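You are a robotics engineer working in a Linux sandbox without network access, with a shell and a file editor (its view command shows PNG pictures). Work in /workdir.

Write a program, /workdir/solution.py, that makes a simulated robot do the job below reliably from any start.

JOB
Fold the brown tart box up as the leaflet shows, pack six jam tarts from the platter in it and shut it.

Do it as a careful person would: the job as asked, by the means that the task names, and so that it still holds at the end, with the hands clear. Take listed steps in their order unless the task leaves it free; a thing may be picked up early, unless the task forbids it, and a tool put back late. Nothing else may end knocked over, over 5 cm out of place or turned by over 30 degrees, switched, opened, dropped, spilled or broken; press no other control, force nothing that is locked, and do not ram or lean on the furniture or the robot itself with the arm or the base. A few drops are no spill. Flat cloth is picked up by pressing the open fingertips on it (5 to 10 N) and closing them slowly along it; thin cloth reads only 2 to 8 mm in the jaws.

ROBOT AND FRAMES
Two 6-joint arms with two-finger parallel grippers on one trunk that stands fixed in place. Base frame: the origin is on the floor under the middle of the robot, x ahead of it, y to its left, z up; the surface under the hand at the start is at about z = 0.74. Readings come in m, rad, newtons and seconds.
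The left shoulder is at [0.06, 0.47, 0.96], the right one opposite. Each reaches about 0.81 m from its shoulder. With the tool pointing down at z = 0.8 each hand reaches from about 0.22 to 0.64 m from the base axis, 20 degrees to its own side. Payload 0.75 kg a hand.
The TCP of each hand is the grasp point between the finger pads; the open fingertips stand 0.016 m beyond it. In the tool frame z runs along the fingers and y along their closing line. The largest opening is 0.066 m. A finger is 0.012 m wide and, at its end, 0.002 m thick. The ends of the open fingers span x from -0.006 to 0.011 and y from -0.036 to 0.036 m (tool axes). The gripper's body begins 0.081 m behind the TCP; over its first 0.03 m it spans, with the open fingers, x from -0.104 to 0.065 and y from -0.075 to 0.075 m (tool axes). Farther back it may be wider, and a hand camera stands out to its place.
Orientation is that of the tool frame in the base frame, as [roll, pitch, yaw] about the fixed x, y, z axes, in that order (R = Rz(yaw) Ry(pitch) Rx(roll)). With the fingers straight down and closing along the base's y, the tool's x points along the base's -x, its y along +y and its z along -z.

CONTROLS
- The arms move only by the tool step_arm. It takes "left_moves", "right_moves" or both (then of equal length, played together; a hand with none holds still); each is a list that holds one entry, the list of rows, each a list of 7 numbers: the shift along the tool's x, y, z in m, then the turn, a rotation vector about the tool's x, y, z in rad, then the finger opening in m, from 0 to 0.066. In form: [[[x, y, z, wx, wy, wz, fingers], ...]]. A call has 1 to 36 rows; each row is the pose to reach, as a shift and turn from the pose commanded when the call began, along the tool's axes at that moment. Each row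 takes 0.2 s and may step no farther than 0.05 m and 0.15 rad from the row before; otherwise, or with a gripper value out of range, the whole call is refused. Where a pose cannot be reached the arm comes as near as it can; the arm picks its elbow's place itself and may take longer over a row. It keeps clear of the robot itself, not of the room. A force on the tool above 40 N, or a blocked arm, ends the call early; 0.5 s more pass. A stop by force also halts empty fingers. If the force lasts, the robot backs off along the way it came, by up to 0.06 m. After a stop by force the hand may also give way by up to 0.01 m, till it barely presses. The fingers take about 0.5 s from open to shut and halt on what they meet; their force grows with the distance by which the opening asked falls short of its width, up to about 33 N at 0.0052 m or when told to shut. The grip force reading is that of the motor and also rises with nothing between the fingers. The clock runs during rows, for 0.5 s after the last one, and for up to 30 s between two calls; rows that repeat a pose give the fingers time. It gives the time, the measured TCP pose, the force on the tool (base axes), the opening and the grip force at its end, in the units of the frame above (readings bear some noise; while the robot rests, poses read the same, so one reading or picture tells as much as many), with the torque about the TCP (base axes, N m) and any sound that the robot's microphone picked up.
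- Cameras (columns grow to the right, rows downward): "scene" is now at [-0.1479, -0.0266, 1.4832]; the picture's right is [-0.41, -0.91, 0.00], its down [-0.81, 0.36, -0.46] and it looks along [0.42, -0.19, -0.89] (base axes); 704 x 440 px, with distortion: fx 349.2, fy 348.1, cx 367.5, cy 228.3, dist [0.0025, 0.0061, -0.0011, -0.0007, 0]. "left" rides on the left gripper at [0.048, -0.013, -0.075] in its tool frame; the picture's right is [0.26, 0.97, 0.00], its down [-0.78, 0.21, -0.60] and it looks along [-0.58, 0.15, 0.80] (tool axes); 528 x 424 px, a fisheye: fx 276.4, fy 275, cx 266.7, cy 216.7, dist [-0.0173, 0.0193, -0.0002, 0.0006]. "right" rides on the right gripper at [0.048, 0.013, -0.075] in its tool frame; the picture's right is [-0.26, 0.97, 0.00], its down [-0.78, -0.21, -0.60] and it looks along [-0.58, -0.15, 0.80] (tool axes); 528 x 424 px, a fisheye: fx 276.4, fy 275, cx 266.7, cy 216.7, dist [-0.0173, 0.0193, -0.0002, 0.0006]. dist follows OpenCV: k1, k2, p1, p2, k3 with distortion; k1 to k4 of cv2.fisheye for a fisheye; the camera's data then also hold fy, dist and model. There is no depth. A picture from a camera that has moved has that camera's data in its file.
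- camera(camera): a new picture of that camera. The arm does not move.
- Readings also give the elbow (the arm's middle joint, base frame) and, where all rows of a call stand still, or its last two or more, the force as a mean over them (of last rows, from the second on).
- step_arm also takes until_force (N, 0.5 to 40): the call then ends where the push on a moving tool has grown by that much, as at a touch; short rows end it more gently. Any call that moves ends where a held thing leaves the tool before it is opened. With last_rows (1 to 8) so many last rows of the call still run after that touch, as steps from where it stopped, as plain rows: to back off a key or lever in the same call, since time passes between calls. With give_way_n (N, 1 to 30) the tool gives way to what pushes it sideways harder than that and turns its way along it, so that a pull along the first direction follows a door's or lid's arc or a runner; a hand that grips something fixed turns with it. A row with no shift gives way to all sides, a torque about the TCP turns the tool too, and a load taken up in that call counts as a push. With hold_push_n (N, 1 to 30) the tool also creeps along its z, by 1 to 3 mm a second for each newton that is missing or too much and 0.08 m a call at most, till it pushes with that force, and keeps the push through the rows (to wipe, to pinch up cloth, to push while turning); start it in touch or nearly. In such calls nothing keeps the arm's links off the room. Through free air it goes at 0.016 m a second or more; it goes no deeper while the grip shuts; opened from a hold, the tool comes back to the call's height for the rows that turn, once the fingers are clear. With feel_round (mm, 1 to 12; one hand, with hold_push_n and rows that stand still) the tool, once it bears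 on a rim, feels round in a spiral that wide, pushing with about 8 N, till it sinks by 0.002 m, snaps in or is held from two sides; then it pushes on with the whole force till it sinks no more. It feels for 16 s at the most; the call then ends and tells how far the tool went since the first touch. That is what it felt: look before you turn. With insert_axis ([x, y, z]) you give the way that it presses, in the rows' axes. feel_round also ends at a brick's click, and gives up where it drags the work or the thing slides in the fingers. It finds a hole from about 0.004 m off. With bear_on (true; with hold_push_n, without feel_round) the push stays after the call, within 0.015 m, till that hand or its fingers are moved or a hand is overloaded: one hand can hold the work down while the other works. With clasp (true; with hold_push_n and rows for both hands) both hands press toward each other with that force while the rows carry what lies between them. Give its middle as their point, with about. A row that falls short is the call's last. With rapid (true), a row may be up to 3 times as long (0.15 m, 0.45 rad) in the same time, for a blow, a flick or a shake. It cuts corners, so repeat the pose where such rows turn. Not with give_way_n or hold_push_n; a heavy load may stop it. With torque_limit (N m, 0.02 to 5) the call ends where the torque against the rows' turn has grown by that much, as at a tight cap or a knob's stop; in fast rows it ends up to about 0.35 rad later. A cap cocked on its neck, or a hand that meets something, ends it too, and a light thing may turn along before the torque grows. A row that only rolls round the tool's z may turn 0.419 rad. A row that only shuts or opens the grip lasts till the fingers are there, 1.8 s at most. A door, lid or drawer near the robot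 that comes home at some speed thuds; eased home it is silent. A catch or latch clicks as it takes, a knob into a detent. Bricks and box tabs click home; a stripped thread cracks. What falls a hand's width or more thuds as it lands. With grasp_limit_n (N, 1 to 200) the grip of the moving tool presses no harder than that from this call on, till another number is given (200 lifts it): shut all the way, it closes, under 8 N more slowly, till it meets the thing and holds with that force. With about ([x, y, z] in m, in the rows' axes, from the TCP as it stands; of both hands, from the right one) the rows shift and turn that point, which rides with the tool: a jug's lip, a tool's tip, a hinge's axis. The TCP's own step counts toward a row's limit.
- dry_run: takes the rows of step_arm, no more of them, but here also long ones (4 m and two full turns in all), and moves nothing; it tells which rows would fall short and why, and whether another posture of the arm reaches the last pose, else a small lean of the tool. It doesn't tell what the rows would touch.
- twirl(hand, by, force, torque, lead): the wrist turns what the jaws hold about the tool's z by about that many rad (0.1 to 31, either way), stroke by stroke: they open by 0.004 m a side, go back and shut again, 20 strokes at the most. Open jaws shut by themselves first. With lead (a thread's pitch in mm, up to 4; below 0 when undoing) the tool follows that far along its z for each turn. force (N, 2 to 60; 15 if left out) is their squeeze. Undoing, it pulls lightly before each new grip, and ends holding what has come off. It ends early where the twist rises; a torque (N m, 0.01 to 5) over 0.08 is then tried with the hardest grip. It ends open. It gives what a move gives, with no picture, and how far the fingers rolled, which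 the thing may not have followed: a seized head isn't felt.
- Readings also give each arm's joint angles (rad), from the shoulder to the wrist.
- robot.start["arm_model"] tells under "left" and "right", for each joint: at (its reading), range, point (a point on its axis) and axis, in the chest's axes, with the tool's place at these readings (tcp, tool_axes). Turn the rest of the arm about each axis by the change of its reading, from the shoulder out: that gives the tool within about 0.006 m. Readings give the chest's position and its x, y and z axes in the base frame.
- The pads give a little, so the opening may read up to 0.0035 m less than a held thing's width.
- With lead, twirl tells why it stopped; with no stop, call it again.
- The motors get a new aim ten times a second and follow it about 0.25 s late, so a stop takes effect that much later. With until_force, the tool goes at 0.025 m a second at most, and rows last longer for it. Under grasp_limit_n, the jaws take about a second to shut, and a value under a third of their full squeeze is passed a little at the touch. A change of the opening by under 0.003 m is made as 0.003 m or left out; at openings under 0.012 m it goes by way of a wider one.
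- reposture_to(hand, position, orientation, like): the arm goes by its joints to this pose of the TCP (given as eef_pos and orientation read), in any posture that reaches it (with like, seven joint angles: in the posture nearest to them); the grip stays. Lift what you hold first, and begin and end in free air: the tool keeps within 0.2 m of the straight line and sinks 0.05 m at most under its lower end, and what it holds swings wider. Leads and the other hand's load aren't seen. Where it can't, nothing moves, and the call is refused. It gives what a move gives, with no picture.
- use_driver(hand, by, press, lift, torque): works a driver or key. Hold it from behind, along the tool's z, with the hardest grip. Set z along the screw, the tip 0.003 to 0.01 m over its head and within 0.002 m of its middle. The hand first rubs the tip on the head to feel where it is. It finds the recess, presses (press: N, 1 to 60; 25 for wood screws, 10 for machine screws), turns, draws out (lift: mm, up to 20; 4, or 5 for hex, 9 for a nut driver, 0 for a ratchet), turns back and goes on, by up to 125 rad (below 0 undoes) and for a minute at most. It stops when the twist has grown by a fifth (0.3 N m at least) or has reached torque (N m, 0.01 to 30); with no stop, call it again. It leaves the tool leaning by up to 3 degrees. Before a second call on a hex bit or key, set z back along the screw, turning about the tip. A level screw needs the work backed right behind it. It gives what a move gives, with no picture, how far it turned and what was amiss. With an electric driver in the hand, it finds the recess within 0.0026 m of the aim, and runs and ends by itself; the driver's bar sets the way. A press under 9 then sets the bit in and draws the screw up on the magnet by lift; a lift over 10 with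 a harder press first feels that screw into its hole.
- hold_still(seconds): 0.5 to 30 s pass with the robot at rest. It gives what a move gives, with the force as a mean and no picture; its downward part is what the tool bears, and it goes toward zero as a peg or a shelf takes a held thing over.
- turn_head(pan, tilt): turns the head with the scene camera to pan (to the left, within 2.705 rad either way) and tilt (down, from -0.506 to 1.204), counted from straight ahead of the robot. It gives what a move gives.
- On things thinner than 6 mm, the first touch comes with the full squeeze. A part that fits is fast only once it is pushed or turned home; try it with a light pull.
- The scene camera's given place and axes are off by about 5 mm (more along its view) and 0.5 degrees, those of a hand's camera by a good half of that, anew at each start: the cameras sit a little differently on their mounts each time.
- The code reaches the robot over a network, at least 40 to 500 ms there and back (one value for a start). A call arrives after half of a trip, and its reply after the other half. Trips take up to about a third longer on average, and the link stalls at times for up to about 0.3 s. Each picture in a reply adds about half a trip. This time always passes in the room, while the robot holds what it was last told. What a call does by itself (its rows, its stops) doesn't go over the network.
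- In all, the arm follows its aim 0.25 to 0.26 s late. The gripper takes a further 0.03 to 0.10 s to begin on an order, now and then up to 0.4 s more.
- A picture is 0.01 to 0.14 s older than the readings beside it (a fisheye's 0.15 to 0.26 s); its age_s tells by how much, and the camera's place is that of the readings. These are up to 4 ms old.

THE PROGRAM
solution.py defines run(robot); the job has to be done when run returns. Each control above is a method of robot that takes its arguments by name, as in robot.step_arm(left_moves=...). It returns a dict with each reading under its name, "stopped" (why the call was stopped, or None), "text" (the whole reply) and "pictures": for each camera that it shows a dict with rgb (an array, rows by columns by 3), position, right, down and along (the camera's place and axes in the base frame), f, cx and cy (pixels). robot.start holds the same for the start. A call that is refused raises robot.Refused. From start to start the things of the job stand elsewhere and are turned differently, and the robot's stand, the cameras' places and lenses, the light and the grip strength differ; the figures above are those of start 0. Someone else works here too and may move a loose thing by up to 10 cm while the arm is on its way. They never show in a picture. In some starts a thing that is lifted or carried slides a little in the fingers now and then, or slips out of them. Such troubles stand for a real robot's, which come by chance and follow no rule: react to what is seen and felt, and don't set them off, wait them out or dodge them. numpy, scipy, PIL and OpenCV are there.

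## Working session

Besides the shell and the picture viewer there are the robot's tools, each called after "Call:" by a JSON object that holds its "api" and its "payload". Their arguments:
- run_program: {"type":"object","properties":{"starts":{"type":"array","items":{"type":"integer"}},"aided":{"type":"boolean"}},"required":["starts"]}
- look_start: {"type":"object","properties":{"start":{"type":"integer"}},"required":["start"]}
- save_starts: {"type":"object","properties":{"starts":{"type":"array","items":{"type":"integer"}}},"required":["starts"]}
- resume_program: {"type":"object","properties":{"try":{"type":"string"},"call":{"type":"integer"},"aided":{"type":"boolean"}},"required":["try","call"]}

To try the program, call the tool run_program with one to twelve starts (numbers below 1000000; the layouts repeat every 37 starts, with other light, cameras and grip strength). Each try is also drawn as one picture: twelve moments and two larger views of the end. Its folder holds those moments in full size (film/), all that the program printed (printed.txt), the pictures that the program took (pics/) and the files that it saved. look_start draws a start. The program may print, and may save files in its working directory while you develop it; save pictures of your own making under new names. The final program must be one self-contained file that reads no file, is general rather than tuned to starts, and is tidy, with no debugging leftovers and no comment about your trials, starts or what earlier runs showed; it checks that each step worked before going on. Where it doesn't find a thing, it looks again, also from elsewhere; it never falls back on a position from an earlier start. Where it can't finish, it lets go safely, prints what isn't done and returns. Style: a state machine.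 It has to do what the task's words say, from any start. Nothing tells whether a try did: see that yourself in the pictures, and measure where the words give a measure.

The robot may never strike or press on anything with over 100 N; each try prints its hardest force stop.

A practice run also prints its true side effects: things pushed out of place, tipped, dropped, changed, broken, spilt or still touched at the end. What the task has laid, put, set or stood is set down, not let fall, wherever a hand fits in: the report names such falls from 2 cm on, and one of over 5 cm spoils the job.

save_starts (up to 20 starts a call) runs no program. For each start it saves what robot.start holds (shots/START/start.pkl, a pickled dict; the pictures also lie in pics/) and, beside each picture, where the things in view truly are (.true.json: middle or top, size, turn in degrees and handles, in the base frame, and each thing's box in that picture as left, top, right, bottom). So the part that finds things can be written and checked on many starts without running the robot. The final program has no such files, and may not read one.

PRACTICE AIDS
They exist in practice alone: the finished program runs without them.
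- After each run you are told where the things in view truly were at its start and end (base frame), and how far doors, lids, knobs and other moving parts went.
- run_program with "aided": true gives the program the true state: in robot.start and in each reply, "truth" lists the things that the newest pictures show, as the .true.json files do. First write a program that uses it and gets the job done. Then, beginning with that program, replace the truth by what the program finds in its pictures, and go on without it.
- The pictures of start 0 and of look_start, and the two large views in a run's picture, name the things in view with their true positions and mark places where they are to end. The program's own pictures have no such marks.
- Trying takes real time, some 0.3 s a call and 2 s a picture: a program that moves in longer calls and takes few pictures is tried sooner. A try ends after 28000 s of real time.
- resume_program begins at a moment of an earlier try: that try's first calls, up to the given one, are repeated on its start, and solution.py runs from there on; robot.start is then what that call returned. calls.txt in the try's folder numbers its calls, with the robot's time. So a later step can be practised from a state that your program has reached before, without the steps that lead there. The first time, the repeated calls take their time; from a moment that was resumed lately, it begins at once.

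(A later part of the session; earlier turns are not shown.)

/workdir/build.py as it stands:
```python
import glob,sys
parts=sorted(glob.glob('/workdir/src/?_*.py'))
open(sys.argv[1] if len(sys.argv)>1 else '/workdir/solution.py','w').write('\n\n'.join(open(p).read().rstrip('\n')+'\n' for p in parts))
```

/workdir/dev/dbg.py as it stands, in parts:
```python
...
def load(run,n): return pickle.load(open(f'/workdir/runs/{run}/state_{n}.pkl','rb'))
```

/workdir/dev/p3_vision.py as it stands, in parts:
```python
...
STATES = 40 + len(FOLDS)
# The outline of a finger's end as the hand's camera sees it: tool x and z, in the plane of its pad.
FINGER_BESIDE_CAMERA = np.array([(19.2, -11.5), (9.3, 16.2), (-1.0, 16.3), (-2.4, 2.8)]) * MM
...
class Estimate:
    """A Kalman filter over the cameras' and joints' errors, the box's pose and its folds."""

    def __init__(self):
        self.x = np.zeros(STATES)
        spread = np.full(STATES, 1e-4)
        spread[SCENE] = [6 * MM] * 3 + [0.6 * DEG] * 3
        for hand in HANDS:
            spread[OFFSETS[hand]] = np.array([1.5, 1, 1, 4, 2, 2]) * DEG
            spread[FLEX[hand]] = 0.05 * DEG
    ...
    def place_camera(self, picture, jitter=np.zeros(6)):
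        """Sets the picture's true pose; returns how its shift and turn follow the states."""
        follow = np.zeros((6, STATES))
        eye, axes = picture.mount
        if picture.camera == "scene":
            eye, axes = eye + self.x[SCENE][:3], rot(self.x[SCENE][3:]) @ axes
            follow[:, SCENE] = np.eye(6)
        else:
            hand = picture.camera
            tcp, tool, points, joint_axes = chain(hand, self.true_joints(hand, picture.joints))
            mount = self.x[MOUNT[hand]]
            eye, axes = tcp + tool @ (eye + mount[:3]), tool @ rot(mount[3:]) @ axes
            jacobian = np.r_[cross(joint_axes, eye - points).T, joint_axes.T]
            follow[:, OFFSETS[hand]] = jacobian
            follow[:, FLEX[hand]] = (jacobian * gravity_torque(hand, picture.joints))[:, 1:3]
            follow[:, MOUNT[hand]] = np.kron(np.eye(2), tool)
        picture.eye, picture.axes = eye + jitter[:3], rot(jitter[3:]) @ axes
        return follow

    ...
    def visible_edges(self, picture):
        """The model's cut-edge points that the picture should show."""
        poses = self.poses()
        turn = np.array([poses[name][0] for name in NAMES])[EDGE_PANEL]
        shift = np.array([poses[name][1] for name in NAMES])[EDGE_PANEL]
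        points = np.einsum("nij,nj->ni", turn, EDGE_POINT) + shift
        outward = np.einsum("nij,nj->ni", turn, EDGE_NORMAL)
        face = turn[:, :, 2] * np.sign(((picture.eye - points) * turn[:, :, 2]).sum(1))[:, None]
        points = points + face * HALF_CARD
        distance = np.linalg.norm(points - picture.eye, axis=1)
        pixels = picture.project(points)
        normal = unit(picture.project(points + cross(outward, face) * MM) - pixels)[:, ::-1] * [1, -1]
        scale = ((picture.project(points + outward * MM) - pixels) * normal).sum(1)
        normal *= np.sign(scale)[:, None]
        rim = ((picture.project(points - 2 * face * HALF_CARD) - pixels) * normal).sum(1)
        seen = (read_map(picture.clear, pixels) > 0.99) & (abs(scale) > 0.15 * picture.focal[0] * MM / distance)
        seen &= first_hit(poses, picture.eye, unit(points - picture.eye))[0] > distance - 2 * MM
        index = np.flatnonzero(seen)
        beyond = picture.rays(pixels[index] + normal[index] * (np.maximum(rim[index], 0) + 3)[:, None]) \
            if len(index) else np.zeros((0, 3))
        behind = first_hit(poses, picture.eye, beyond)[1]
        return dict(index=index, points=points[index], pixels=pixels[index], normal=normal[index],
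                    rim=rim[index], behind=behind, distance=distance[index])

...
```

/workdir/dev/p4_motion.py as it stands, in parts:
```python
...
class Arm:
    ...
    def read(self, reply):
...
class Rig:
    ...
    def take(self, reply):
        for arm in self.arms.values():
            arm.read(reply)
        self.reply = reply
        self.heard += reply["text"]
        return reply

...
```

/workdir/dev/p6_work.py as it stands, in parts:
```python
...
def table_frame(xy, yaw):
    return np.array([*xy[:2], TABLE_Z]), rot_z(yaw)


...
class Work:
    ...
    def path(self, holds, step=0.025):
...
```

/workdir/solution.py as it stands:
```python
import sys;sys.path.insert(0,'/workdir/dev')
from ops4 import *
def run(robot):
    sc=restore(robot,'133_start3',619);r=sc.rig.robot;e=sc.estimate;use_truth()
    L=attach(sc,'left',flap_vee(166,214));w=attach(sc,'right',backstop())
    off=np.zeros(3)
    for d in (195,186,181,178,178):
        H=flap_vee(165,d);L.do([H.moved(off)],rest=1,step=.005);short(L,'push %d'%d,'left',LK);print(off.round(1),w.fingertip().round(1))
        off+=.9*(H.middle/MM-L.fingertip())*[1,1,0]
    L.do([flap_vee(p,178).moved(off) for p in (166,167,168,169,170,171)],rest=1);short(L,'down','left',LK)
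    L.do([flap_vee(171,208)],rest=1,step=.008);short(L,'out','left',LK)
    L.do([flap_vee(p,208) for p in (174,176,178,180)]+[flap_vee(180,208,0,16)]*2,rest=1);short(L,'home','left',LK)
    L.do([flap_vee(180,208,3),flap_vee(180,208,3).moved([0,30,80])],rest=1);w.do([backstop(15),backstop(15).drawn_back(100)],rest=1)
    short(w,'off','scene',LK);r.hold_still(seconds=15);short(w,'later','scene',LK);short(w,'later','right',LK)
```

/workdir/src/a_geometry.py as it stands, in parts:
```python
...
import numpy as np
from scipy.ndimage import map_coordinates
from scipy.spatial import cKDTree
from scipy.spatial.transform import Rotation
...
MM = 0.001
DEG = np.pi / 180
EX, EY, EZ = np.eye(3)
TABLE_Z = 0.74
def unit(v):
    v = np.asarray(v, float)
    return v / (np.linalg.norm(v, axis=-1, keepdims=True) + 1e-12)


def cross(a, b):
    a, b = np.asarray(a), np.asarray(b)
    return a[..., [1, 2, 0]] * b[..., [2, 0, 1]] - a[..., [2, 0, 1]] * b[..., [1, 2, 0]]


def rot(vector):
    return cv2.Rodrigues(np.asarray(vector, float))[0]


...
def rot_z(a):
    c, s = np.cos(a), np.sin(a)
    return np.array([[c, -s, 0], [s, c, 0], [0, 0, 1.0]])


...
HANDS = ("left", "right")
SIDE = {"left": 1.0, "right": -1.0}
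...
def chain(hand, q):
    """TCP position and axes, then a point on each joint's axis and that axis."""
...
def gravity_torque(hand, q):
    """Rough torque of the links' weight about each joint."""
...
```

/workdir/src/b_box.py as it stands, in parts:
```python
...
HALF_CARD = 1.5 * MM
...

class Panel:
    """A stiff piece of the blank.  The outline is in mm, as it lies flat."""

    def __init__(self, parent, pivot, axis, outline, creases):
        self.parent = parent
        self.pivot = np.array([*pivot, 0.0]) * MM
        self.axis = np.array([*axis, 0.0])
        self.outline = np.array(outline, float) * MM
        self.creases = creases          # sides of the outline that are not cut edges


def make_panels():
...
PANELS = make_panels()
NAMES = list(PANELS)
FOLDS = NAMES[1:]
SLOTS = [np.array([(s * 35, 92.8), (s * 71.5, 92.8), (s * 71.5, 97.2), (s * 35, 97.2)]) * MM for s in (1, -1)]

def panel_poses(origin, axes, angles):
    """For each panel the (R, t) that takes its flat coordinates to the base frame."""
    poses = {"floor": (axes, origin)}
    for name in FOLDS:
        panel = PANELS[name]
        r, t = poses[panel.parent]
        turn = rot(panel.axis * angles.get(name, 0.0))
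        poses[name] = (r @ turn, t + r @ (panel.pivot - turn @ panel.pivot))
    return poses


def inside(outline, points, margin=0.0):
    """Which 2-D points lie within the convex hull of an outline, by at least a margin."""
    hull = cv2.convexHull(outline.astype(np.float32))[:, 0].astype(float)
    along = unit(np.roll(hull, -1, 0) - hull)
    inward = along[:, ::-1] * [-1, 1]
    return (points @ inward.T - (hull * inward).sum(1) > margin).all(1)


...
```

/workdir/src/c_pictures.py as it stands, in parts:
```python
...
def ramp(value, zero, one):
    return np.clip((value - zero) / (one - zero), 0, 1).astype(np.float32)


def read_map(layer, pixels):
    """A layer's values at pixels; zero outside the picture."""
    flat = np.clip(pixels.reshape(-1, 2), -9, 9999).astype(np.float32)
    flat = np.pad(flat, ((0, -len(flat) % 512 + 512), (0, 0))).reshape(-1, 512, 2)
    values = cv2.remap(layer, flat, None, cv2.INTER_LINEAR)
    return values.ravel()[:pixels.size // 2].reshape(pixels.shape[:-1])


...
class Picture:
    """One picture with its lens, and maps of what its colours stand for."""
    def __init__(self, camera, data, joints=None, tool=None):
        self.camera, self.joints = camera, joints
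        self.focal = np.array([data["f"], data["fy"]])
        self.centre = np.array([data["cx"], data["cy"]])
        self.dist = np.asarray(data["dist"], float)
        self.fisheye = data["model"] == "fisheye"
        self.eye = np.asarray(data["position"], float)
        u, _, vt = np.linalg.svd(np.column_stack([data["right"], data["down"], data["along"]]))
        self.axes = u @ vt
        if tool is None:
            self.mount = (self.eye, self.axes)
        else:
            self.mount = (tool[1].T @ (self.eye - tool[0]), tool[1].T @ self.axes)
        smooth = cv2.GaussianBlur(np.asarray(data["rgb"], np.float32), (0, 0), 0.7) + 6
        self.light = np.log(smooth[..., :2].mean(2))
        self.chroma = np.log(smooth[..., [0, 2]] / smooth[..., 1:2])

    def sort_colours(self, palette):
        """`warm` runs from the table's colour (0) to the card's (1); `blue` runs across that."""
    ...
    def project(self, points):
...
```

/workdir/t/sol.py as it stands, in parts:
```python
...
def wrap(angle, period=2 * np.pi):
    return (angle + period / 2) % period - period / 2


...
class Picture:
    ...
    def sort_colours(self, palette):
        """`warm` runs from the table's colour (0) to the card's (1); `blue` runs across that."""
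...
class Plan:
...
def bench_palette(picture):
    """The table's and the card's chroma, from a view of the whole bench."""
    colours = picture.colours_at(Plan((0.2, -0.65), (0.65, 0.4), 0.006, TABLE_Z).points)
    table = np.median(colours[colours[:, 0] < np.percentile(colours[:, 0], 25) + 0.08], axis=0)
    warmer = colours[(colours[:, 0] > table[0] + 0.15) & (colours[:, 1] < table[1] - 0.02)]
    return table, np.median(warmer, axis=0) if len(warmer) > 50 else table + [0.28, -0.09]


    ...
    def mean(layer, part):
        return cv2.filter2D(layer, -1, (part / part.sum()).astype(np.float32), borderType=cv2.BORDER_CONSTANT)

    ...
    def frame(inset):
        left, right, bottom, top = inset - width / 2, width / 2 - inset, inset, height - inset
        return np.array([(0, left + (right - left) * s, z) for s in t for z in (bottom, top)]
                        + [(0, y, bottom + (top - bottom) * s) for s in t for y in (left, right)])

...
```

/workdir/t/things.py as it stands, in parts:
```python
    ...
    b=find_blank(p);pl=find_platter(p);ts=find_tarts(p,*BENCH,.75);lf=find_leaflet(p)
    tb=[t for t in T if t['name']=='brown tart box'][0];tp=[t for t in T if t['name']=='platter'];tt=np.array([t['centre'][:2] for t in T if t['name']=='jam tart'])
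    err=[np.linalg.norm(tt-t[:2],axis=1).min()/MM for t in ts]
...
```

View /tmp/m.png

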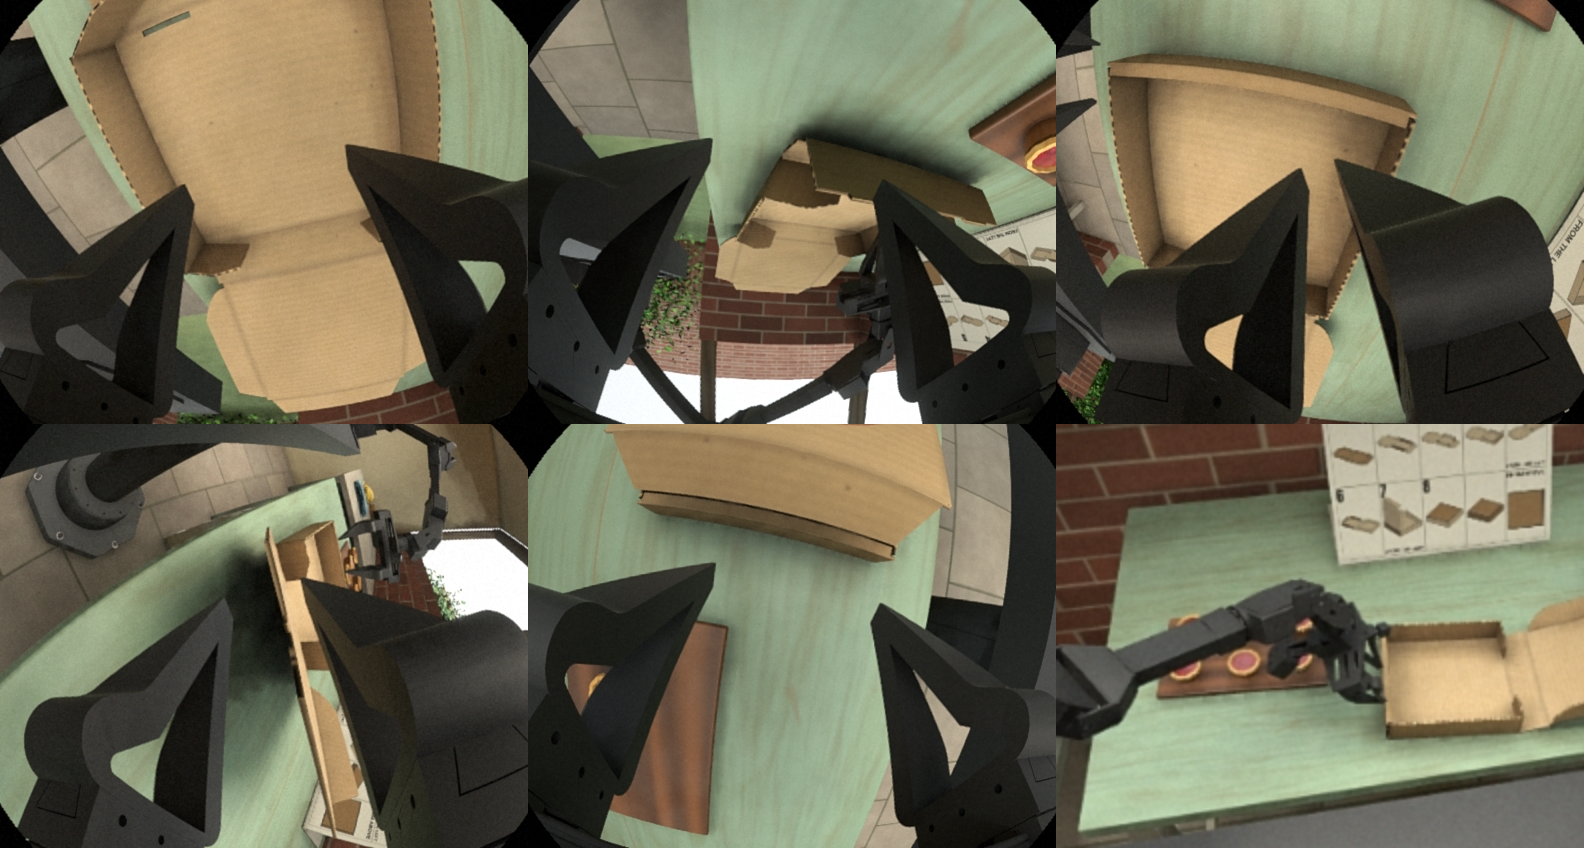

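```bash
cd /workdir; python - <<'EOF'
s=open('src/b_box.py').read()
s=s[:s.index('def inside(outline')]
s=s.replace('''        self.creases = creases          # sides of the outline that are not cut edges
''','''        self.creases = creases          # sides of the outline that are not cut edges
        self.hull = Hull(self.outline)
''').replace('''class Panel:
''','''class Hull:
    """The convex hull of an outline."""

    def __init__(self, outline):
        corners = cv2.convexHull(outline.astype(np.float32))[:, 0].astype(float)
        self.inward = unit(np.roll(corners, -1, 0) - corners)[:, ::-1] * [-1, 1]
        self.offset = (corners * self.inward).sum(1)

    def depth(self, points):
        """How far 2-D points lie within it."""
        return (points @ self.inward.T - self.offset).min(-1)


class Panel:
''')
s+='''def carried_by(fold):
    """The panels that turn with a fold."""
    names = [fold]
    for name in FOLDS:
        names += [name] * (PANELS[name].parent in names)
    return names


def sample_edges():
    """Points along all edges: panel, edge number, fold (0 on a cut edge), flat position and outward normal."""
    rings = [(name, p.outline, p.creases, 1) for name, p in PANELS.items()]
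    rings += [("floor", slot, (), -1) for slot in SLOTS]
    rows, edge = [], 0
    for name, outline, creases, sense in rings:
        following = np.roll(outline, -1, 0)
        sense *= np.sign((outline[:, 0] * following[:, 1] - outline[:, 1] * following[:, 0]).sum())
        folds = [fold for fold in FOLDS if name in (fold, PANELS[fold].parent)]
        for i, (a, b) in enumerate(zip(outline, following)):
            length, middle = np.linalg.norm(b - a), np.r_[(a + b) / 2, 0]
            if length < 4.2 * MM:
                continue
            fold = min(folds, key=lambda f: abs(cross(PANELS[f].axis, middle - PANELS[f].pivot)[2]))
            normal = sense * unit(b - a)[::-1] * [1, -1]
            count = max(1, int(length / ((9 if i in creases else 5) * MM)))
            rows += [(NAMES.index(name), edge, NAMES.index(fold) * (i in creases),
                      *(a + (b - a) * (k + 0.5) / count), 0, *normal, 0) for k in range(count)]
            edge += 1
    rows = np.array(rows)
    return (*rows[:, :3].T.astype(int), rows[:, 3:6], rows[:, 6:9])


EDGE_PANEL, EDGE_NUMBER, EDGE_FOLD, EDGE_POINT, EDGE_NORMAL = sample_edges()


def first_hit(poses, eye, directions):
    """For rays from the eye, the distance to the nearest panel's face."""
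    best = np.full(len(directions), np.inf)
    for name, (r, t) in poses.items():
        start, d = (eye - t) @ r, directions @ r
        reach = (np.sign(start[2]) * HALF_CARD - start[2]) / (d[:, 2] + 1e-12)
        hit = (reach > 0) & (reach < best) & (PANELS[name].hull.depth(start[:2] + d[:, :2] * reach[:, None]) > 0)
        best[hit] = reach[hit]
    return best
'''
open('src/b_box.py','w').write(s)
EOF
cat > src/e_estimate.py <<'EOF'
# ---------------------------------------------------------------- the estimate

SCENE = slice(0, 6)
OFFSETS = {"left": slice(6, 12), "right": slice(20, 26)}
FLEX = {"left": slice(12, 14), "right": slice(26, 28)}
MOUNT = {"left": slice(14, 20), "right": slice(28, 34)}
BOX = slice(34, 37)                         # x, y and yaw
ANGLE = {name: BOX.stop + i for i, name in enumerate(FOLDS)}
STATES = BOX.stop + len(FOLDS)
JITTER = np.array([0.5 * MM] * 3 + [0.15 * DEG] * 3)        # what the model misses of a hand camera's pose
# The outline of a finger's end as the hand's camera sees it: tool x and z, in the plane of its pad.
FINGER_BESIDE_CAMERA = np.array([(19.2, -11.5), (9.3, 16.2), (-1.0, 16.3), (-2.4, 2.8)]) * MM
FINGER_ACROSS = np.array([(14.6, -1.3), (9.3, 16.2), (-1.0, 16.3), (-3.7, 4.1)]) * MM


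class Estimate:
    """A Kalman filter over the cameras' and joints' errors, the box's pose and its folds."""

    def __init__(self):
        self.x = np.zeros(STATES)
        spread = np.full(STATES, 0.3 * DEG)
        spread[SCENE] = [6 * MM] * 3 + [0.6 * DEG] * 3
        for hand in HANDS:
            spread[OFFSETS[hand]] = np.array([1.5, 1, 1, 4, 2, 2]) * DEG
            spread[FLEX[hand]] = 0.05 * DEG
            self.x[FLEX[hand]] = np.array([0.01, -0.12]) * DEG
            spread[MOUNT[hand]] = [2.5 * MM] * 3 + [0.3 * DEG] * 3
        self.cov = np.diag(spread ** 2)

    def joint_error(self, hand, q):
        error = self.x[OFFSETS[hand]].copy()
        error[1:3] += self.x[FLEX[hand]] * gravity_torque(hand, q)[1:3]
        return error

    def true_joints(self, hand, reading):
        return reading + self.joint_error(hand, reading)

    def reading_for(self, hand, q):
        return q - self.joint_error(hand, q - self.x[OFFSETS[hand]])

    def place_camera(self, picture, jitter=np.zeros(6)):
        """Sets the picture's true pose; returns how its shift and turn follow the states."""
        follow = np.zeros((6, STATES))
        eye, axes = picture.mount
        if picture.camera == "scene":
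            eye, axes = eye + self.x[SCENE][:3], rot(self.x[SCENE][3:]) @ axes
            follow[:, SCENE] = np.eye(6)
        else:
            hand = picture.camera
            tcp, tool, points, joint_axes = chain(hand, self.true_joints(hand, picture.joints))
            mount = self.x[MOUNT[hand]]
            eye, axes = tcp + tool @ (eye + mount[:3]), tool @ rot(mount[3:]) @ axes
            jacobian = np.r_[cross(joint_axes, eye - points).T, joint_axes.T]
            follow[:, OFFSETS[hand]] = jacobian
            follow[:, FLEX[hand]] = (jacobian * gravity_torque(hand, picture.joints))[:, 1:3]
            follow[:, MOUNT[hand]] = np.kron(np.eye(2), tool)
        picture.eye, picture.axes = eye + jitter[:3], rot(jitter[3:]) @ axes
        return follow

    def fit_fingers(self, picture, width):
        """Learns how a hand's camera sits from where it sees the fingertips; returns how many it saw."""
        hand, mount = picture.camera, MOUNT[picture.camera]
        found = 0
        for side, outline in ((-SIDE[hand], FINGER_BESIDE_CAMERA), (SIDE[hand], FINGER_ACROSS)):
            corners = np.insert(outline, 1, side * width / 2, axis=1)

            def seen(error):
                picture.eye, picture.axes = picture.mount[0] + error[:3], rot(error[3:]) @ picture.mount[1]
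                return picture.project(corners)

            pixels = seen(self.x[mount])
            along = np.linspace(0.1, 0.9, 9)[:, None]
            points = np.concatenate([a + (b - a) * along for a, b in zip(pixels, pixels[1:])])
            normals = np.repeat(unit(np.diff(pixels, axis=0))[:, ::-1] * [1, -1], len(along), axis=0)
            normals *= np.sign(((points - (pixels[0] + pixels[3]) / 2) * normals).sum(1))[:, None]
            shift, score = np.zeros(2), 0
            for reach, step, layer, most in ((28, 1, picture.light, 0.7), (1.5, 0.15, np.exp(picture.light), 255)):
                grid = shift + np.array(list(itertools.product(np.arange(-reach, reach + step / 2, step), repeat=2)))
                spots = points + grid[:, None]
                scores = np.clip(read_map(layer, spots + step ** 0.2 * 1.4 * normals)
                                 - read_map(layer, spots - step ** 0.2 * 1.4 * normals), 0, most).mean(1)
                shift, score = grid[scores.argmax()], score or scores.max()
            if score < 0.55:
                continue
            jacobian = np.zeros((2, STATES))
            jacobian[:, mount] = np.column_stack([(seen(self.x[mount] + 1e-5 * e) - pixels)[1:3].mean(0) / 1e-5
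                                                  for e in np.eye(6)])
            gain = self.cov @ jacobian.T @ np.linalg.inv(jacobian @ self.cov @ jacobian.T + 0.7 ** 2 * np.eye(2))
            self.x += gain @ shift
            self.cov -= gain @ jacobian @ self.cov
            found += 1
        self.place_camera(picture)
        return found

    @property
    def place(self):
        """The box's x, y and yaw."""
        return self.x[BOX].copy()

    @property
    def angles(self):
        """The folds in degrees."""
        return {name: self.x[ANGLE[name]] / DEG for name in FOLDS}

    def doubt(self, fold):
        return np.sqrt(self.cov[ANGLE[fold], ANGLE[fold]]) / DEG

    def poses(self):
        return panel_poses(table_frame(self.place), self.angles)

    def forget(self, index, value, spread):
        self.x[index] = value
        self.cov[index, :] = self.cov[:, index] = 0
        self.cov[index, index] = spread ** 2

    def expect(self, fold, angle, spread):
        self.forget(ANGLE[fold], angle * DEG, spread * DEG)

    def put_box(self, place, spread):
        for k, value, s in zip(range(BOX.start, BOX.stop), place, (spread, spread, 4 * spread)):
            self.forget(k, value, s)

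    def loosen_box(self, spread):
        self.cov[BOX, BOX] += np.diag([spread, spread, 4 * spread]) ** 2


# ---------------------------------------------------------------- fitting the box to pictures

class Sight:
    """The box's edges as one picture should show them."""

    def __init__(self, estimate, picture, panels=NAMES, jitter=np.zeros(6)):
        self.picture, self.follow = picture, estimate.place_camera(picture, jitter)
        self.poses, self.origin = estimate.poses(), table_frame(estimate.place)[0]
        bend = np.r_[np.pi, estimate.x[BOX.stop:]][EDGE_FOLD]
        index = np.flatnonzero(np.isin(EDGE_PANEL, [NAMES.index(name) for name in panels]) & (bend > 25 * DEG))
        turn, shift = (np.array([self.poses[name][k] for name in NAMES])[EDGE_PANEL[index]] for k in (0, 1))
        middle = np.einsum("nij,nj->ni", turn, EDGE_POINT[index]) + shift
        outward = np.einsum("nij,nj->ni", turn, EDGE_NORMAL[index])
        side = np.sign(((picture.eye - middle) * turn[:, :, 2]).sum(1))[:, None]
        face, bend = turn[:, :, 2] * side, bend[index, None]
        valley = (EDGE_FOLD[index, None] > 0) & (side > 0)
        points = middle + HALF_CARD * (face - valley * np.tan(np.minimum(bend, 2.1) / 2) * outward)
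        corner = np.where(valley, points, middle + HALF_CARD * (np.cos(bend) * face + np.sin(bend) * outward))
        distance = np.linalg.norm(points - picture.eye, axis=1)
        pixels = picture.project(points)
        along = picture.project(points + cross(outward, face) * MM) - pixels
        normal = unit(along)[:, ::-1] * [1, -1]
        scale = ((picture.project(points + outward * MM) - pixels) * normal).sum(1)
        normal *= np.sign(scale)[:, None]
        rim = np.clip(((picture.project(corner) - pixels) * normal).sum(1), 0, 14)
        seen = (abs(scale) > 0.1 * picture.focal[0] * MM / distance) & (read_map(picture.inside, pixels) > 0.99)
        seen &= first_hit(self.poses, picture.eye, unit(points - picture.eye)) > distance - 2 * MM
        self.index, self.points, self.pixels, self.along, self.normal, self.rim, self.distance = (
            part[seen] for part in (index, points, pixels, along, normal, rim, distance))
        beyond = picture.rays(self.pixels + self.normal * (self.rim + 2.5)[:, None])
        self.outline = np.isinf(first_hit(self.poses, picture.eye, beyond))
        self.crease = EDGE_FOLD[self.index] > 0
        # Points that lie close together in the picture, or on one long edge, tell little more than one would.
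        numbers = EDGE_NUMBER[self.index]
        self.weight = (np.minimum(1, np.linalg.norm(self.along, axis=1) * 1.5)
                       / np.sqrt(np.maximum(1, np.bincount(numbers)[numbers] / 8))
                       * np.where(self.crease & ~self.outline, 0.5, 1))

    def jacobian(self):
        """How far each point moves along its normal, in pixels, per state and per jitter of the camera."""
        slope = np.stack([((self.picture.project(self.points + 1e-5 * e) - self.pixels) * self.normal).sum(1) / 1e-5
                          for e in np.eye(3)], 1)
        by_camera = -np.c_[slope, cross(self.points - self.picture.eye, slope)]
        jacobian = by_camera @ self.follow
        jacobian[:, BOX] = np.c_[slope[:, :2], cross(self.points - self.origin, slope)[:, 2]]
        for fold in FOLDS:
            (r, t), panel = self.poses[fold], PANELS[fold]
            rows = np.isin(EDGE_PANEL[self.index], [NAMES.index(name) for name in carried_by(fold)])
            jacobian[rows, ANGLE[fold]] = cross(self.points[rows] - t - r @ panel.pivot, slope[rows]) @ r @ panel.axis
        return jacobian, by_camera

    def evidence(self, offsets):
        """How much the picture speaks for (up to 1) or against each edge point at offsets along its normal."""
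        picture, rim = self.picture, self.rim[:, None]

        def at(layer, outward):
            spots = self.pixels[:, None] + self.normal[:, None] * (offsets + outward)[..., None]
            return sum(read_map(layer, spots + self.along[:, None] * k) for k in (-2.2, 0, 2.2)) / 3

        inner, outer = at(picture.card, -2.0), at(picture.card, rim + 1.5)
        colour = np.minimum(at(picture.card, rim - 1.5), inner + 0.2) - outer
        light = (abs(at(picture.light, -1.2) - at(picture.light, np.minimum(1.2, rim / 2)))
                 + abs(at(picture.light, np.maximum(rim - 1.2, rim / 2)) - at(picture.light, rim + 1.2))) / 0.35
        light = light / np.hypot(1, light / 1.2) * ramp(inner, 0.25, 0.6)
        strength = np.where(self.outline[:, None], 1.2 * colour + 0.25 * light,
                            np.maximum(0.8 * light * ramp(outer, 0.1, 0.5), 0.5 * colour))
        clear = np.minimum(at(picture.clear, -2.0), at(picture.clear, rim + 2)) > 0.9
        return (np.clip(strength, 0, 1.3) - 0.25 - 0.4 * at(picture.table, -3.0)) * clear


def spread_of(jacobian, cov):
    return np.sqrt(np.maximum(((jacobian @ cov) * jacobian).sum(1), 0))


class Fit:
    """Finds the box and its folds in pictures, near what is expected, and updates the estimate."""

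    def __init__(self, estimate, pictures):
        self.estimate, self.pictures = estimate, pictures
        self.prior = estimate.x.copy(), estimate.cov.copy()
        self.doubt = estimate.cov.copy()        # how far off the estimate may still be
        self.search_pose()
        for fold in FOLDS:
            if self.doubt[ANGLE[fold], ANGLE[fold]] > (2.4 * DEG) ** 2:
                self.search_fold(fold)
        self.search_pose()
        self.refine()

    def undo(self):
        self.estimate.x, self.estimate.cov = self.prior

    def search_pose(self, reach=70):
        """Tries a grid over the three ways in which the box as a whole may be farthest off."""
        sights = [Sight(self.estimate, picture) for picture in self.pictures]
        jacobian = np.vstack([sight.jacobian()[0] for sight in sights])
        weight = np.concatenate([sight.weight for sight in sights])
        if len(weight) < 12:
            return
        evidence = np.vstack([sight.evidence(np.arange(-reach, reach + 1.0)[None]) for sight in sights])
        values, vectors = np.linalg.eigh(self.doubt[:BOX.stop, :BOX.stop])
        root = np.pad(vectors * np.sqrt(np.maximum(values, 0)), ((0, len(FOLDS)), (0, 0)))
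        ways = root @ np.linalg.svd(jacobian @ root * weight[:, None], full_matrices=False)[2][:3].T
        ticks = np.linspace(-3.6, 3.6, 19)
        self.doubt -= (1 - 0.25 ** 2) * ways @ ways.T
        blur = np.hypot(0.7, spread_of(jacobian, self.doubt))
        likely = np.zeros(evidence.shape, np.float32)
        for width in 2.0 ** np.arange(-0.5, 5, 0.5):
            rows = blur > width / 1.2
            if rows.any():
                smooth = cv2.GaussianBlur(np.exp(2.5 * evidence[rows]), (2 * int(3 * width) + 1, 1), width)
                likely[rows] = np.log(smooth) * weight[rows, None]
        grid = np.array(list(itertools.product(ticks, repeat=3)))
        columns = np.clip(np.rint(jacobian @ ways @ grid.T) + reach, 0, 2 * reach).astype(int)
        score = np.take_along_axis(likely, columns, 1).sum(0) - 0.8 * (grid ** 2).sum(1)
        self.estimate.x += ways @ grid[score.argmax()]

    def search_fold(self, fold):
        """Tries one fold at angles around the expected one."""
        estimate, k = self.estimate, ANGLE[fold]
        expected, spread = estimate.x[k], np.sqrt(self.doubt[k, k])
        step = max(2 * DEG, spread / 4)
        self.doubt[k, :] = self.doubt[:, k] = 0
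        self.doubt[k, k] = (0.4 * step) ** 2
        scores = {}
        for angle in np.arange(max(expected - 3.4 * spread, -2 * DEG), expected + 3.5 * spread, step):
            estimate.x[k], scores[angle] = angle, -0.3 * ((angle - expected) / spread) ** 2
            for picture in self.pictures:
                sight = Sight(estimate, picture, carried_by(fold))
                blur = np.hypot(0.6, spread_of(sight.jacobian()[0], self.doubt))[:, None]
                ticks = np.linspace(-2, 2, 11)
                likely = np.exp(2.5 * sight.evidence(blur * ticks)) @ unit(np.exp(-ticks ** 2 / 4)) ** 2
                scores[angle] += np.log(likely) @ sight.weight / 2.5
        estimate.x[k] = max(scores, key=scores.get)
        self.doubt[k, k] = (0.7 * step) ** 2

    def refine(self, rounds=6):
        """Gauss-Newton steps toward the nearest edges, in narrowing windows."""
        estimate, count = self.estimate, len(self.pictures)
        jitter = np.concatenate([JITTER * (0.3 if p.camera == "scene" else 1) for p in self.pictures])
        prior_x = np.r_[self.prior[0], 0 * jitter]
        prior_information = np.linalg.inv(block_diag(self.prior[1], np.diag(jitter ** 2)))
        x = np.r_[estimate.x, 0 * jitter]
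        for k in range(rounds):
            self.sights, parts = [], []
            for i, picture in enumerate(self.pictures):
                sight = Sight(estimate, picture, jitter=x[STATES + 6 * i:][:6])
                jacobian, by_camera = sight.jacobian()
                window = np.clip(2.5 * spread_of(jacobian, self.doubt) * 0.6 ** k, 2.0 + 2.0 * 0.6 ** k, 30)
                ticks = np.linspace(-1, 1, int(np.clip(5 * window.max(initial=0), 21, 121)))
                evidence = sight.evidence(ticks * window[:, None])
                best = (evidence - 0.2 * ticks ** 2).argmax(1)
                sight.strength = evidence[np.arange(len(best)), best] * (abs(ticks[best]) < 1)
                noise = np.hypot(0.5, 0.4 * MM * picture.focal[0] / sight.distance)
                parts.append((np.c_[jacobian, np.kron(np.eye(count)[i], by_camera)], ticks[best] * window, window,
                              ramp(sight.strength, 0.05, 0.4) * sight.weight ** 2 / 2 / noise ** 2))
                self.sights.append(sight)
            jacobian, miss, window, weight = (np.concatenate(part) for part in zip(*parts))
            step = np.zeros(len(x))
            for _ in range(4):
                robust = weight / (1 + ((miss - jacobian @ step) / (0.4 * window)) ** 2) ** 2
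                information = prior_information + jacobian.T @ (jacobian * robust[:, None])
                step = np.linalg.solve(information, jacobian.T @ (robust * miss) + prior_information @ (prior_x - x))
            x += step
            estimate.x = x[:STATES].copy()
        cov = np.linalg.inv(information)[:STATES, :STATES]
        estimate.cov = (cov + cov.T) / 2

    def agreement(self, panels=NAMES):
        """For each picture, the share of those panels' visible outline that it bears out; NaN if it shows too little."""
        shares = []
        for sight in self.sights:
            rows = sight.outline & (sight.strength != 0) & np.isin(np.take(NAMES, EDGE_PANEL[sight.index]), panels)
            shares.append((sight.strength[rows] > 0.15).mean() if rows.sum() > 10 else np.nan)
        return np.array(shares)


def search_box(estimate, picture, reach=0.15, turn=0.7):
    """Looks for the box, folded as it is, farther from where it was; returns the best place."""
    sight, place = Sight(estimate, picture), estimate.place
    edge = np.flatnonzero(sight.outline)[::2]
    evidence = ((picture.card - picture.table) * picture.clear).astype(np.float32)
    rays = [picture.rays(sight.pixels[edge] + sight.normal[edge] * offset) for offset in (-4, 5)]
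    inner, outer = (picture.eye + ray * sight.distance[edge, None] - sight.origin for ray in rays)
    best = (-np.inf, place)
    for scale in (1, 0.15):
        ticks, centre = np.linspace(-reach, reach, 31 if scale == 1 else 13) * scale, best[1]
        origins = np.array([(centre[0] + dx, centre[1] + dy, TABLE_Z) for dx in ticks for dy in ticks])
        for yaw in centre[2] + np.linspace(-turn, turn, 21 if scale == 1 else 9) * scale:
            scores = [read_map(evidence, picture.project(origins[:, None] + points @ rot_z(yaw - place[2]).T)).sum(1)
                      for points in (inner, outer)]
            k = (scores[0] - scores[1]).argmax()
            best = max(best, ((scores[0] - scores[1])[k], np.r_[origins[k, :2], yaw]), key=lambda option: option[0])
    return best[1]
EOF
python - <<'EOF'
import re
s=open('/workdir/src/b_box.py').read()
s=s.replace('''def panel_poses(origin, axes, angles):
    """For each panel the (R, t) that takes its flat coordinates to the base frame."""
    poses = {"floor": (axes, origin)}
''','''def table_frame(place):
    """The origin and axes of a thing that lies on the table at (x, y, yaw)."""
    return np.array([place[0], place[1], TABLE_Z]), rot_z(place[2])


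def panel_poses(frame, angles):
    """For each panel the (R, t) that takes its flat coordinates to the base frame; angles are in degrees."""
    poses = {"floor": (frame[1], frame[0] + HALF_CARD * EZ)}
''').replace("angles.get(name, 0.0))","angles.get(name, 0.0) * DEG)")
open('/workdir/src/b_box.py','w').write(s)
s=open('/workdir/src/a_geometry.py').read()
s=s.replace("from scipy.ndimage import map_coordinates\n","from scipy.linalg import block_diag\n")
open('/workdir/src/a_geometry.py','w').write(s)
s=open('/workdir/src/c_pictures.py').read()
s=s.replace('''        self.chroma = np.log(smooth[..., [0, 2]] / smooth[..., 1:2])
''','''        self.chroma = np.log(smooth[..., [0, 2]] / smooth[..., 1:2])
        self.inside = np.ones(self.light.shape, np.float32)
''')
open('/workdir/src/c_pictures.py','w').write(s)
EOF
cat > t/pal.py <<'EOF'
import os,sys,pickle
os.system('python /workdir/build.py /workdir/t/sol.py');sys.path.insert(0,'/workdir/t')
from sol import *
np.set_printoptions(precision=2,suppress=True,linewidth=200)
for i in range(0,37,3):
    P=pickle.load(open(f'/workdir/shots/{i}/start.pkl','rb'))['pictures']
    print(i,*[ (lambda t,c:f'{k} {t} {c-t}')(*bench_palette(Picture(k,P[k]))) for k in ('scene','left','right')])
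print(len(EDGE_PANEL))
EOF
python t/pal.py
```

```text
0 scene [-0.12 -0.18] [ 0.25 -0.07] left [-0.11 -0.17] [ 0.26 -0.08] right [-0.09 -0.19] [ 0.25 -0.08]
3 scene [-0.12 -0.2 ] [ 0.26 -0.08] left [-0.11 -0.18] [ 0.26 -0.11] right [-0.09 -0.21] [ 0.26 -0.1 ]
6 scene [-0.11 -0.2 ] [ 0.26 -0.08] left [-0.12 -0.21] [ 0.26 -0.08] right [-0.1 -0.2] [ 0.26 -0.08]
9 scene [-0.08 -0.15] [ 0.27 -0.08] left [-0.13 -0.11] [ 0.26 -0.09] right [-0.13 -0.12] [ 0.26 -0.08]
12 scene [-0.1  -0.17] [ 0.24 -0.07] left [-0.08 -0.21] [ 0.26 -0.08] right [-0.12 -0.16] [ 0.24 -0.08]
15 scene [-0.1 -0.2] [ 0.21 -0.08] left [-0.09 -0.19] [ 0.29 -0.08] right [-0.11 -0.18] [ 0.25 -0.08]
18 scene [-0.13 -0.19] [ 0.27 -0.08] left [-0.13 -0.19] [ 0.35 -0.08] right [-0.14 -0.18] [ 0.27 -0.08]
21 scene [-0.19 -0.13] [ 0.26 -0.07] left [-0.14 -0.17] [ 0.27 -0.07] right [-0.16 -0.15] [ 0.26 -0.08]
24 scene [-0.07 -0.19] [ 0.24 -0.08] left [-0.09 -0.15] [ 0.29 -0.08] right [-0.08 -0.18] [ 0.25 -0.08]
27 scene [-0.09 -0.19] [ 0.26 -0.08] left [-0.09 -0.2 ] [ 0.26 -0.08] right [-0.08 -0.18] [ 0.26 -0.08]
30 scene [-0.1  -0.12] [ 0.26 -0.08] left [-0.11 -0.14] [ 0.26 -0.08] right [-0.12 -0.11] [ 0.26 -0.09]
33 scene [-0.1  -0.19] [ 0.25 -0.07] left [-0.11 -0.18] [ 0.25 -0.08] right [-0.18 -0.08] [ 0.26 -0.08]
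36 scene [-0.11 -0.18] [ 0.25 -0.08] left [-0.1  -0.17] [ 0.23 -0.08] right [-0.12 -0.17] [ 0.26 -0.08]
869
```

```bash
cd /workdir; cat > t/common.py <<'EOF'
import os,sys,pickle,glob,time,json
os.system('python /workdir/build.py /workdir/t/sol.py');sys.path.insert(0,'/workdir/t')
from sol import *
np.set_printoptions(precision=1,suppress=True,linewidth=220)
TN={'left side':'far side','right side':'near side','left front ear':'far front ear','right front ear':'near front ear','left back ear':'far back ear','right back ear':'near back ear','front wall':'front','wall top':'top','inner wall':'inner','back wall':'back','lid':'lid','lid flap':'flap','left lid wing':'far wing','right lid wing':'near wing'}
def overlay(rgb,sight,s=1.5,crop=True):
    p=sight.picture
    if p.camera=='scene': s*=2
    im=cv2.resize(np.array(rgb),None,fx=s,fy=s,interpolation=cv2.INTER_CUBIC)
    for u,m,o in zip(sight.pixels,sight.strength,sight.outline):
        cv2.circle(im,tuple(int(round(a)) for a in (u+.5)*s-.5),1,((0,0,255) if o else (0,255,255)) if m>.15 else (255,255,255) if m==0 else (255,0,0),-1)
    if p.camera=='scene':
        c=(np.median(sight.pixels,0)*s).astype(int);w,h=int(264*s/2),int(212*s/2)
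        im=cv2.copyMakeBorder(im,h,h,w,w,0)[c[1]+h//2:c[1]+h//2+h,c[0]+w//2:c[0]+w//2+w]
    return im
def grid(ims,cols,out='/tmp/m.png'):
    h=max(i.shape[0] for i in ims);w=max(i.shape[1] for i in ims);W=np.zeros((h*((len(ims)+cols-1)//cols),w*cols,3),np.uint8)
    for k,i in enumerate(ims): W[h*(k//cols):h*(k//cols)+i.shape[0],w*(k%cols):w*(k%cols)+i.shape[1]]=i
    cv2.imwrite(out,W[...,::-1])
EOF
sed -i 's/c\[1\]+h\/\/2:c\[1\]+h\/\/2+h,c\[0\]+w\/\/2:c\[0\]+w\/\/2+w\]/c[1]:c[1]+2*h,c[0]:c[0]+2*w][h\/\/2:h\/\/2+h,w\/\/2:w\/\/2+w]/' t/common.py
cat > t/fit_old.py <<'EOF'
from common import *
S=pickle.load(open('/workdir/shots/3/start.pkl','rb'))['pictures'];PAL={k:bench_palette(Picture(k,S[k])) for k in S}
pairs=[]
for f in sorted(glob.glob('/workdir/runs/1*/rec_*_scene.pkl')):
    n=int(f.split('_')[-2]);g=glob.glob(f[:f.rindex('rec_')]+'rec_%03d_*'%(n+1))
    if g and not any(k in f for k in('104_','105_','106_')): pairs.append((f,g[0]))
sel=eval(sys.argv[1]) if len(sys.argv)>1 else range(len(pairs));rng=np.random.default_rng(0);ims=[]
keep=[*range(34),34,35,39,*range(40,54)]
for i in sel:
    R=[pickle.load(open(f,'rb')) for f in pairs[i]];r=R[1];out=[];t0=time.time()
    T={TN[k]:r['truth'][k]['now'] for k in R[0]['fresh']+r['fresh'] if k in TN};b=r['truth']['brown tart box']
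    for k in range(3):
        e=Estimate();e.x=r['x'][keep].copy();e.cov=r['cov'][np.ix_(keep,keep)].copy();e.cov[:34,:34]*=2
        for f,a in e.angles.items():
            s=2 if a<3 and f not in T else 7
            e.expect(f,a+rng.normal()*s*(k>0),s)
        e.put_box(e.place+rng.normal(size=3)*[.007,.007,.028]*(k>0),.008)
        P=[Picture(q['camera'],q['data'],q['joints'],q['tool']) for q in R]
        for p in P: p.sort_colours(PAL[p.camera])
        F=Fit(e,P);out.append((e.place-[*b['centre'][:2],wrap(b['yaw']-180,360)*DEG])/[MM,MM,DEG])
        print(i,pairs[i][1][14:].replace('_start3/rec','')[:-4] if k==0 else '   ',out[-1],(F.agreement()*100).round(),' '.join('%s %.0f%+.0f(%.0f)'%(''.join(w[0] for w in f.split()) if ' ' in f else f[:3],a,e.angles[f]-a,e.doubt(f)) for f,a in T.items() if abs(e.angles[f]-a)>2.5))
        if k==0: ims+=[overlay(q['data']['rgb'],s) for q,s in zip(R,F.sights)]
print('%.1fs per fit'%((time.time()-t0)/3));grid(ims[:4],2)
EOF
cd t; python fit_old.py "range(0,26,2)"
```

```text
0 107_253_right [-1.2  7.7  0.9] [98. 96.] 
0     [-1.5  8.   0.9] [98. 96.] 
0     [-1.1  8.1  0.9] [98. 96.] ffe 67+4(3)
2 108_288_right [-1.4  7.8  0.9] [92. 64.] 
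2     [-0.4  6.5  0.7] [91. 73.] nfe 72+14(7) inn 65+4(6) top 0-12(6) fro 47+6(4)
2     [-2.7  9.4  1.2] [92. 64.] inn 65+6(6)
4 117_350_right [-0.5  7.5  1. ] [91. 80.] top 73+5(5) inn 106+6(5)
4     [-0.2  7.2  1. ] [85. 79.] top 73+5(5) inn 106+6(5) bac 24+4(1)
4     [-0.3  7.3  0.9] [91. 81.] top 73+18(5) inn 106-7(5)
6 117_390_right [-3.1  5.2  1.6] [100.  92.] inn 88-3(4) top 91-3(5)
6     [-3.5  5.8  1.6] [100.  91.] top 91-6(5) fw 66-3(5)
6     [-2.6  3.5  1.6] [100.  89.] inn 88-4(4) fla -3+5(6) fw 66-7(5)
8 120_393_right [-4.   6.5  1.3] [100.  81.] 
8     [-3.1  4.   0.6] [98. 66.] inn 88+3(6) fro 89-8(4) fla -3+5(2) nw 0-9(4) lid -3+10(4)
8     [-3.   5.7  1.2] [99. 85.] inn 88+10(7) top 91-3(5) fro 89-17(5)
10 120_411_right [-0.7  3.7  1.8] [98. 78.] fla -15+18(2) nbe 90+3(3)
10     [-2.   0.2  2.2] [98. 76.] fla -15+15(2) inn 88-6(6) top 91-8(6) fro 89-6(4) nbe 90-20(6) fs 89-5(4)
10     [-7.1  8.6  2. ] [100.  94.] ns 89+3(3) inn 88-10(7) top 91-8(6) fro 89+11(4) fw 66-5(1)
12 120_455_right [-1.2  7.4  0.6] [100. 100.] lid -0-3(4)
12     [-1.9  9.2  0.4] [100. 100.] top 91+6(7) lid -0-6(4) nbe 90-3(3)
12     [0.8 6.8 0.4] [100. 100.] ns 89-5(3) inn 88+10(7) fro 89-6(6) lid -0-5(4)
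14 127_481_right [-1.7  7.2  1.3] [100.  96.] lid -0-3(4) nw 92-3(3)
14     [-2.8  9.4  1. ] [99. 95.] inn 88+7(7) top 91-4(7) fro 89-7(7) lid -0-6(4) nw 92-5(3) nbe 90-4(3) fs 89-3(3)
14     [-1.7  5.7  1.5] [100.  80.] fla 99+7(4) inn 88-4(7) fro 89-3(5) lid -0-5(4) nw 92-6(3) nbe 90+10(5) fs 89-3(3)
16 128_447_right [-2.1  7.1  0.8] [100.  98.] top 91-4(5) fro 89-3(3)
16     [-4.3  6.7  1.6] [99. 99.] nw 91-3(1) top 91-7(5) fro 89-4(2) lid -0-3(2) fla 66+3(1) nbe 90+3(1)
16     [-2.9  8.2  1. ] [99. 96.] inn 88-4(4) top 91+3(5) fro 89-4(2)
18 128_478_left [-0.9  7.4  0.3] [97. 53.] top 91-4(5)
18     [-2.2  7.2  0.4] [97. 33.] fw 93-8(7) fla 66+6(5) fro 89-6(1) nfe 90-5(1)
18     [-0.9  6.9 -0.1] [99. 17.] fw 93-12(7) fla 66-7(5) fs 89+3(5) top 91+9(5) fro 89-4(2)
20 130_372_right [-1.4  8.4  0.6] [99. 82.] fro 89+6(4) inn 88-3(6) fla 0+11(1) fs 89-7(2)
20     [-1.4  9.8  0.8] [100.  88.] top 91-3(6) inn 88+5(5) nfe 90-5(3) ffe 90+7(5) fla 0+4(2) fs 89+3(1)
20     [0.  8.4 0.3] [100.  88.] top 91-5(6) fro 89+15(3) ffe 90-3(7) fla 0+6(2) fw 0-3(2) ns 89-5(2)
22 130_388_right [-2.8  8.6 -0.2] [100.  55.] fla 0+11(2)
22     [-2.4  7.5  0.4] [100.  62.] top 91-6(6) inn 88+6(5) fla 0+3(5) nw 0-3(4)
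22     [-3.1  8.   0.6] [100.  63.] top 91-5(5) fro 89-3(3) inn 88-9(6) fla 0-5(5) nw 0-7(5)
24 130_408_right [-3.2  8.   1.1] [99. 90.] top 91+7(4) fro 89+9(2) inn 88+5(4)
24     [-0.3 11.7 -1.9] [99. 20.] top 91-10(7) fro 89+5(4) fla -15+4(4) fw 53+6(6)
24     [-5.3  9.7  1.1] [100.  50.] top 91-7(5) fro 89-3(3) lid -3-3(4)
3.5s per fit
```

```bash
cd /workdir/t; sed -i "s/s=2 if a<3 and f not in T else 7/s=7 if f in pick else 1.5/; s/        for f,a in e.angles.items():/        pick=rng.choice(list(T),3)\n        for f,a in e.angles.items():/" fit_old.py; python fit_old.py "[1,20]"
```

```text
1 107_261_left [0.9 5.6 0.5] [98. 95.] bac 25+3(1)
1     [1.  5.5 0.4] [98. 95.] bac 25+4(1)
1     [1.4 4.9 0.4] [98. 96.] fbe 88+3(1) bac 25+3(1) ffe 67+3(3) fw 0+4(3)
20 130_372_right [-0.2  6.9  1.5] [99. 72.] fs 89-9(1)
20     [-2.5 11.1  0.9] [99. 83.] top 91-7(6) fro 89+16(2) ffe 90-4(7) fla 0+3(1)
20     [-0.4  7.1  1.2] [100.  72.] ffe 90-8(3) fs 89-11(1)
1.1s per fit
```

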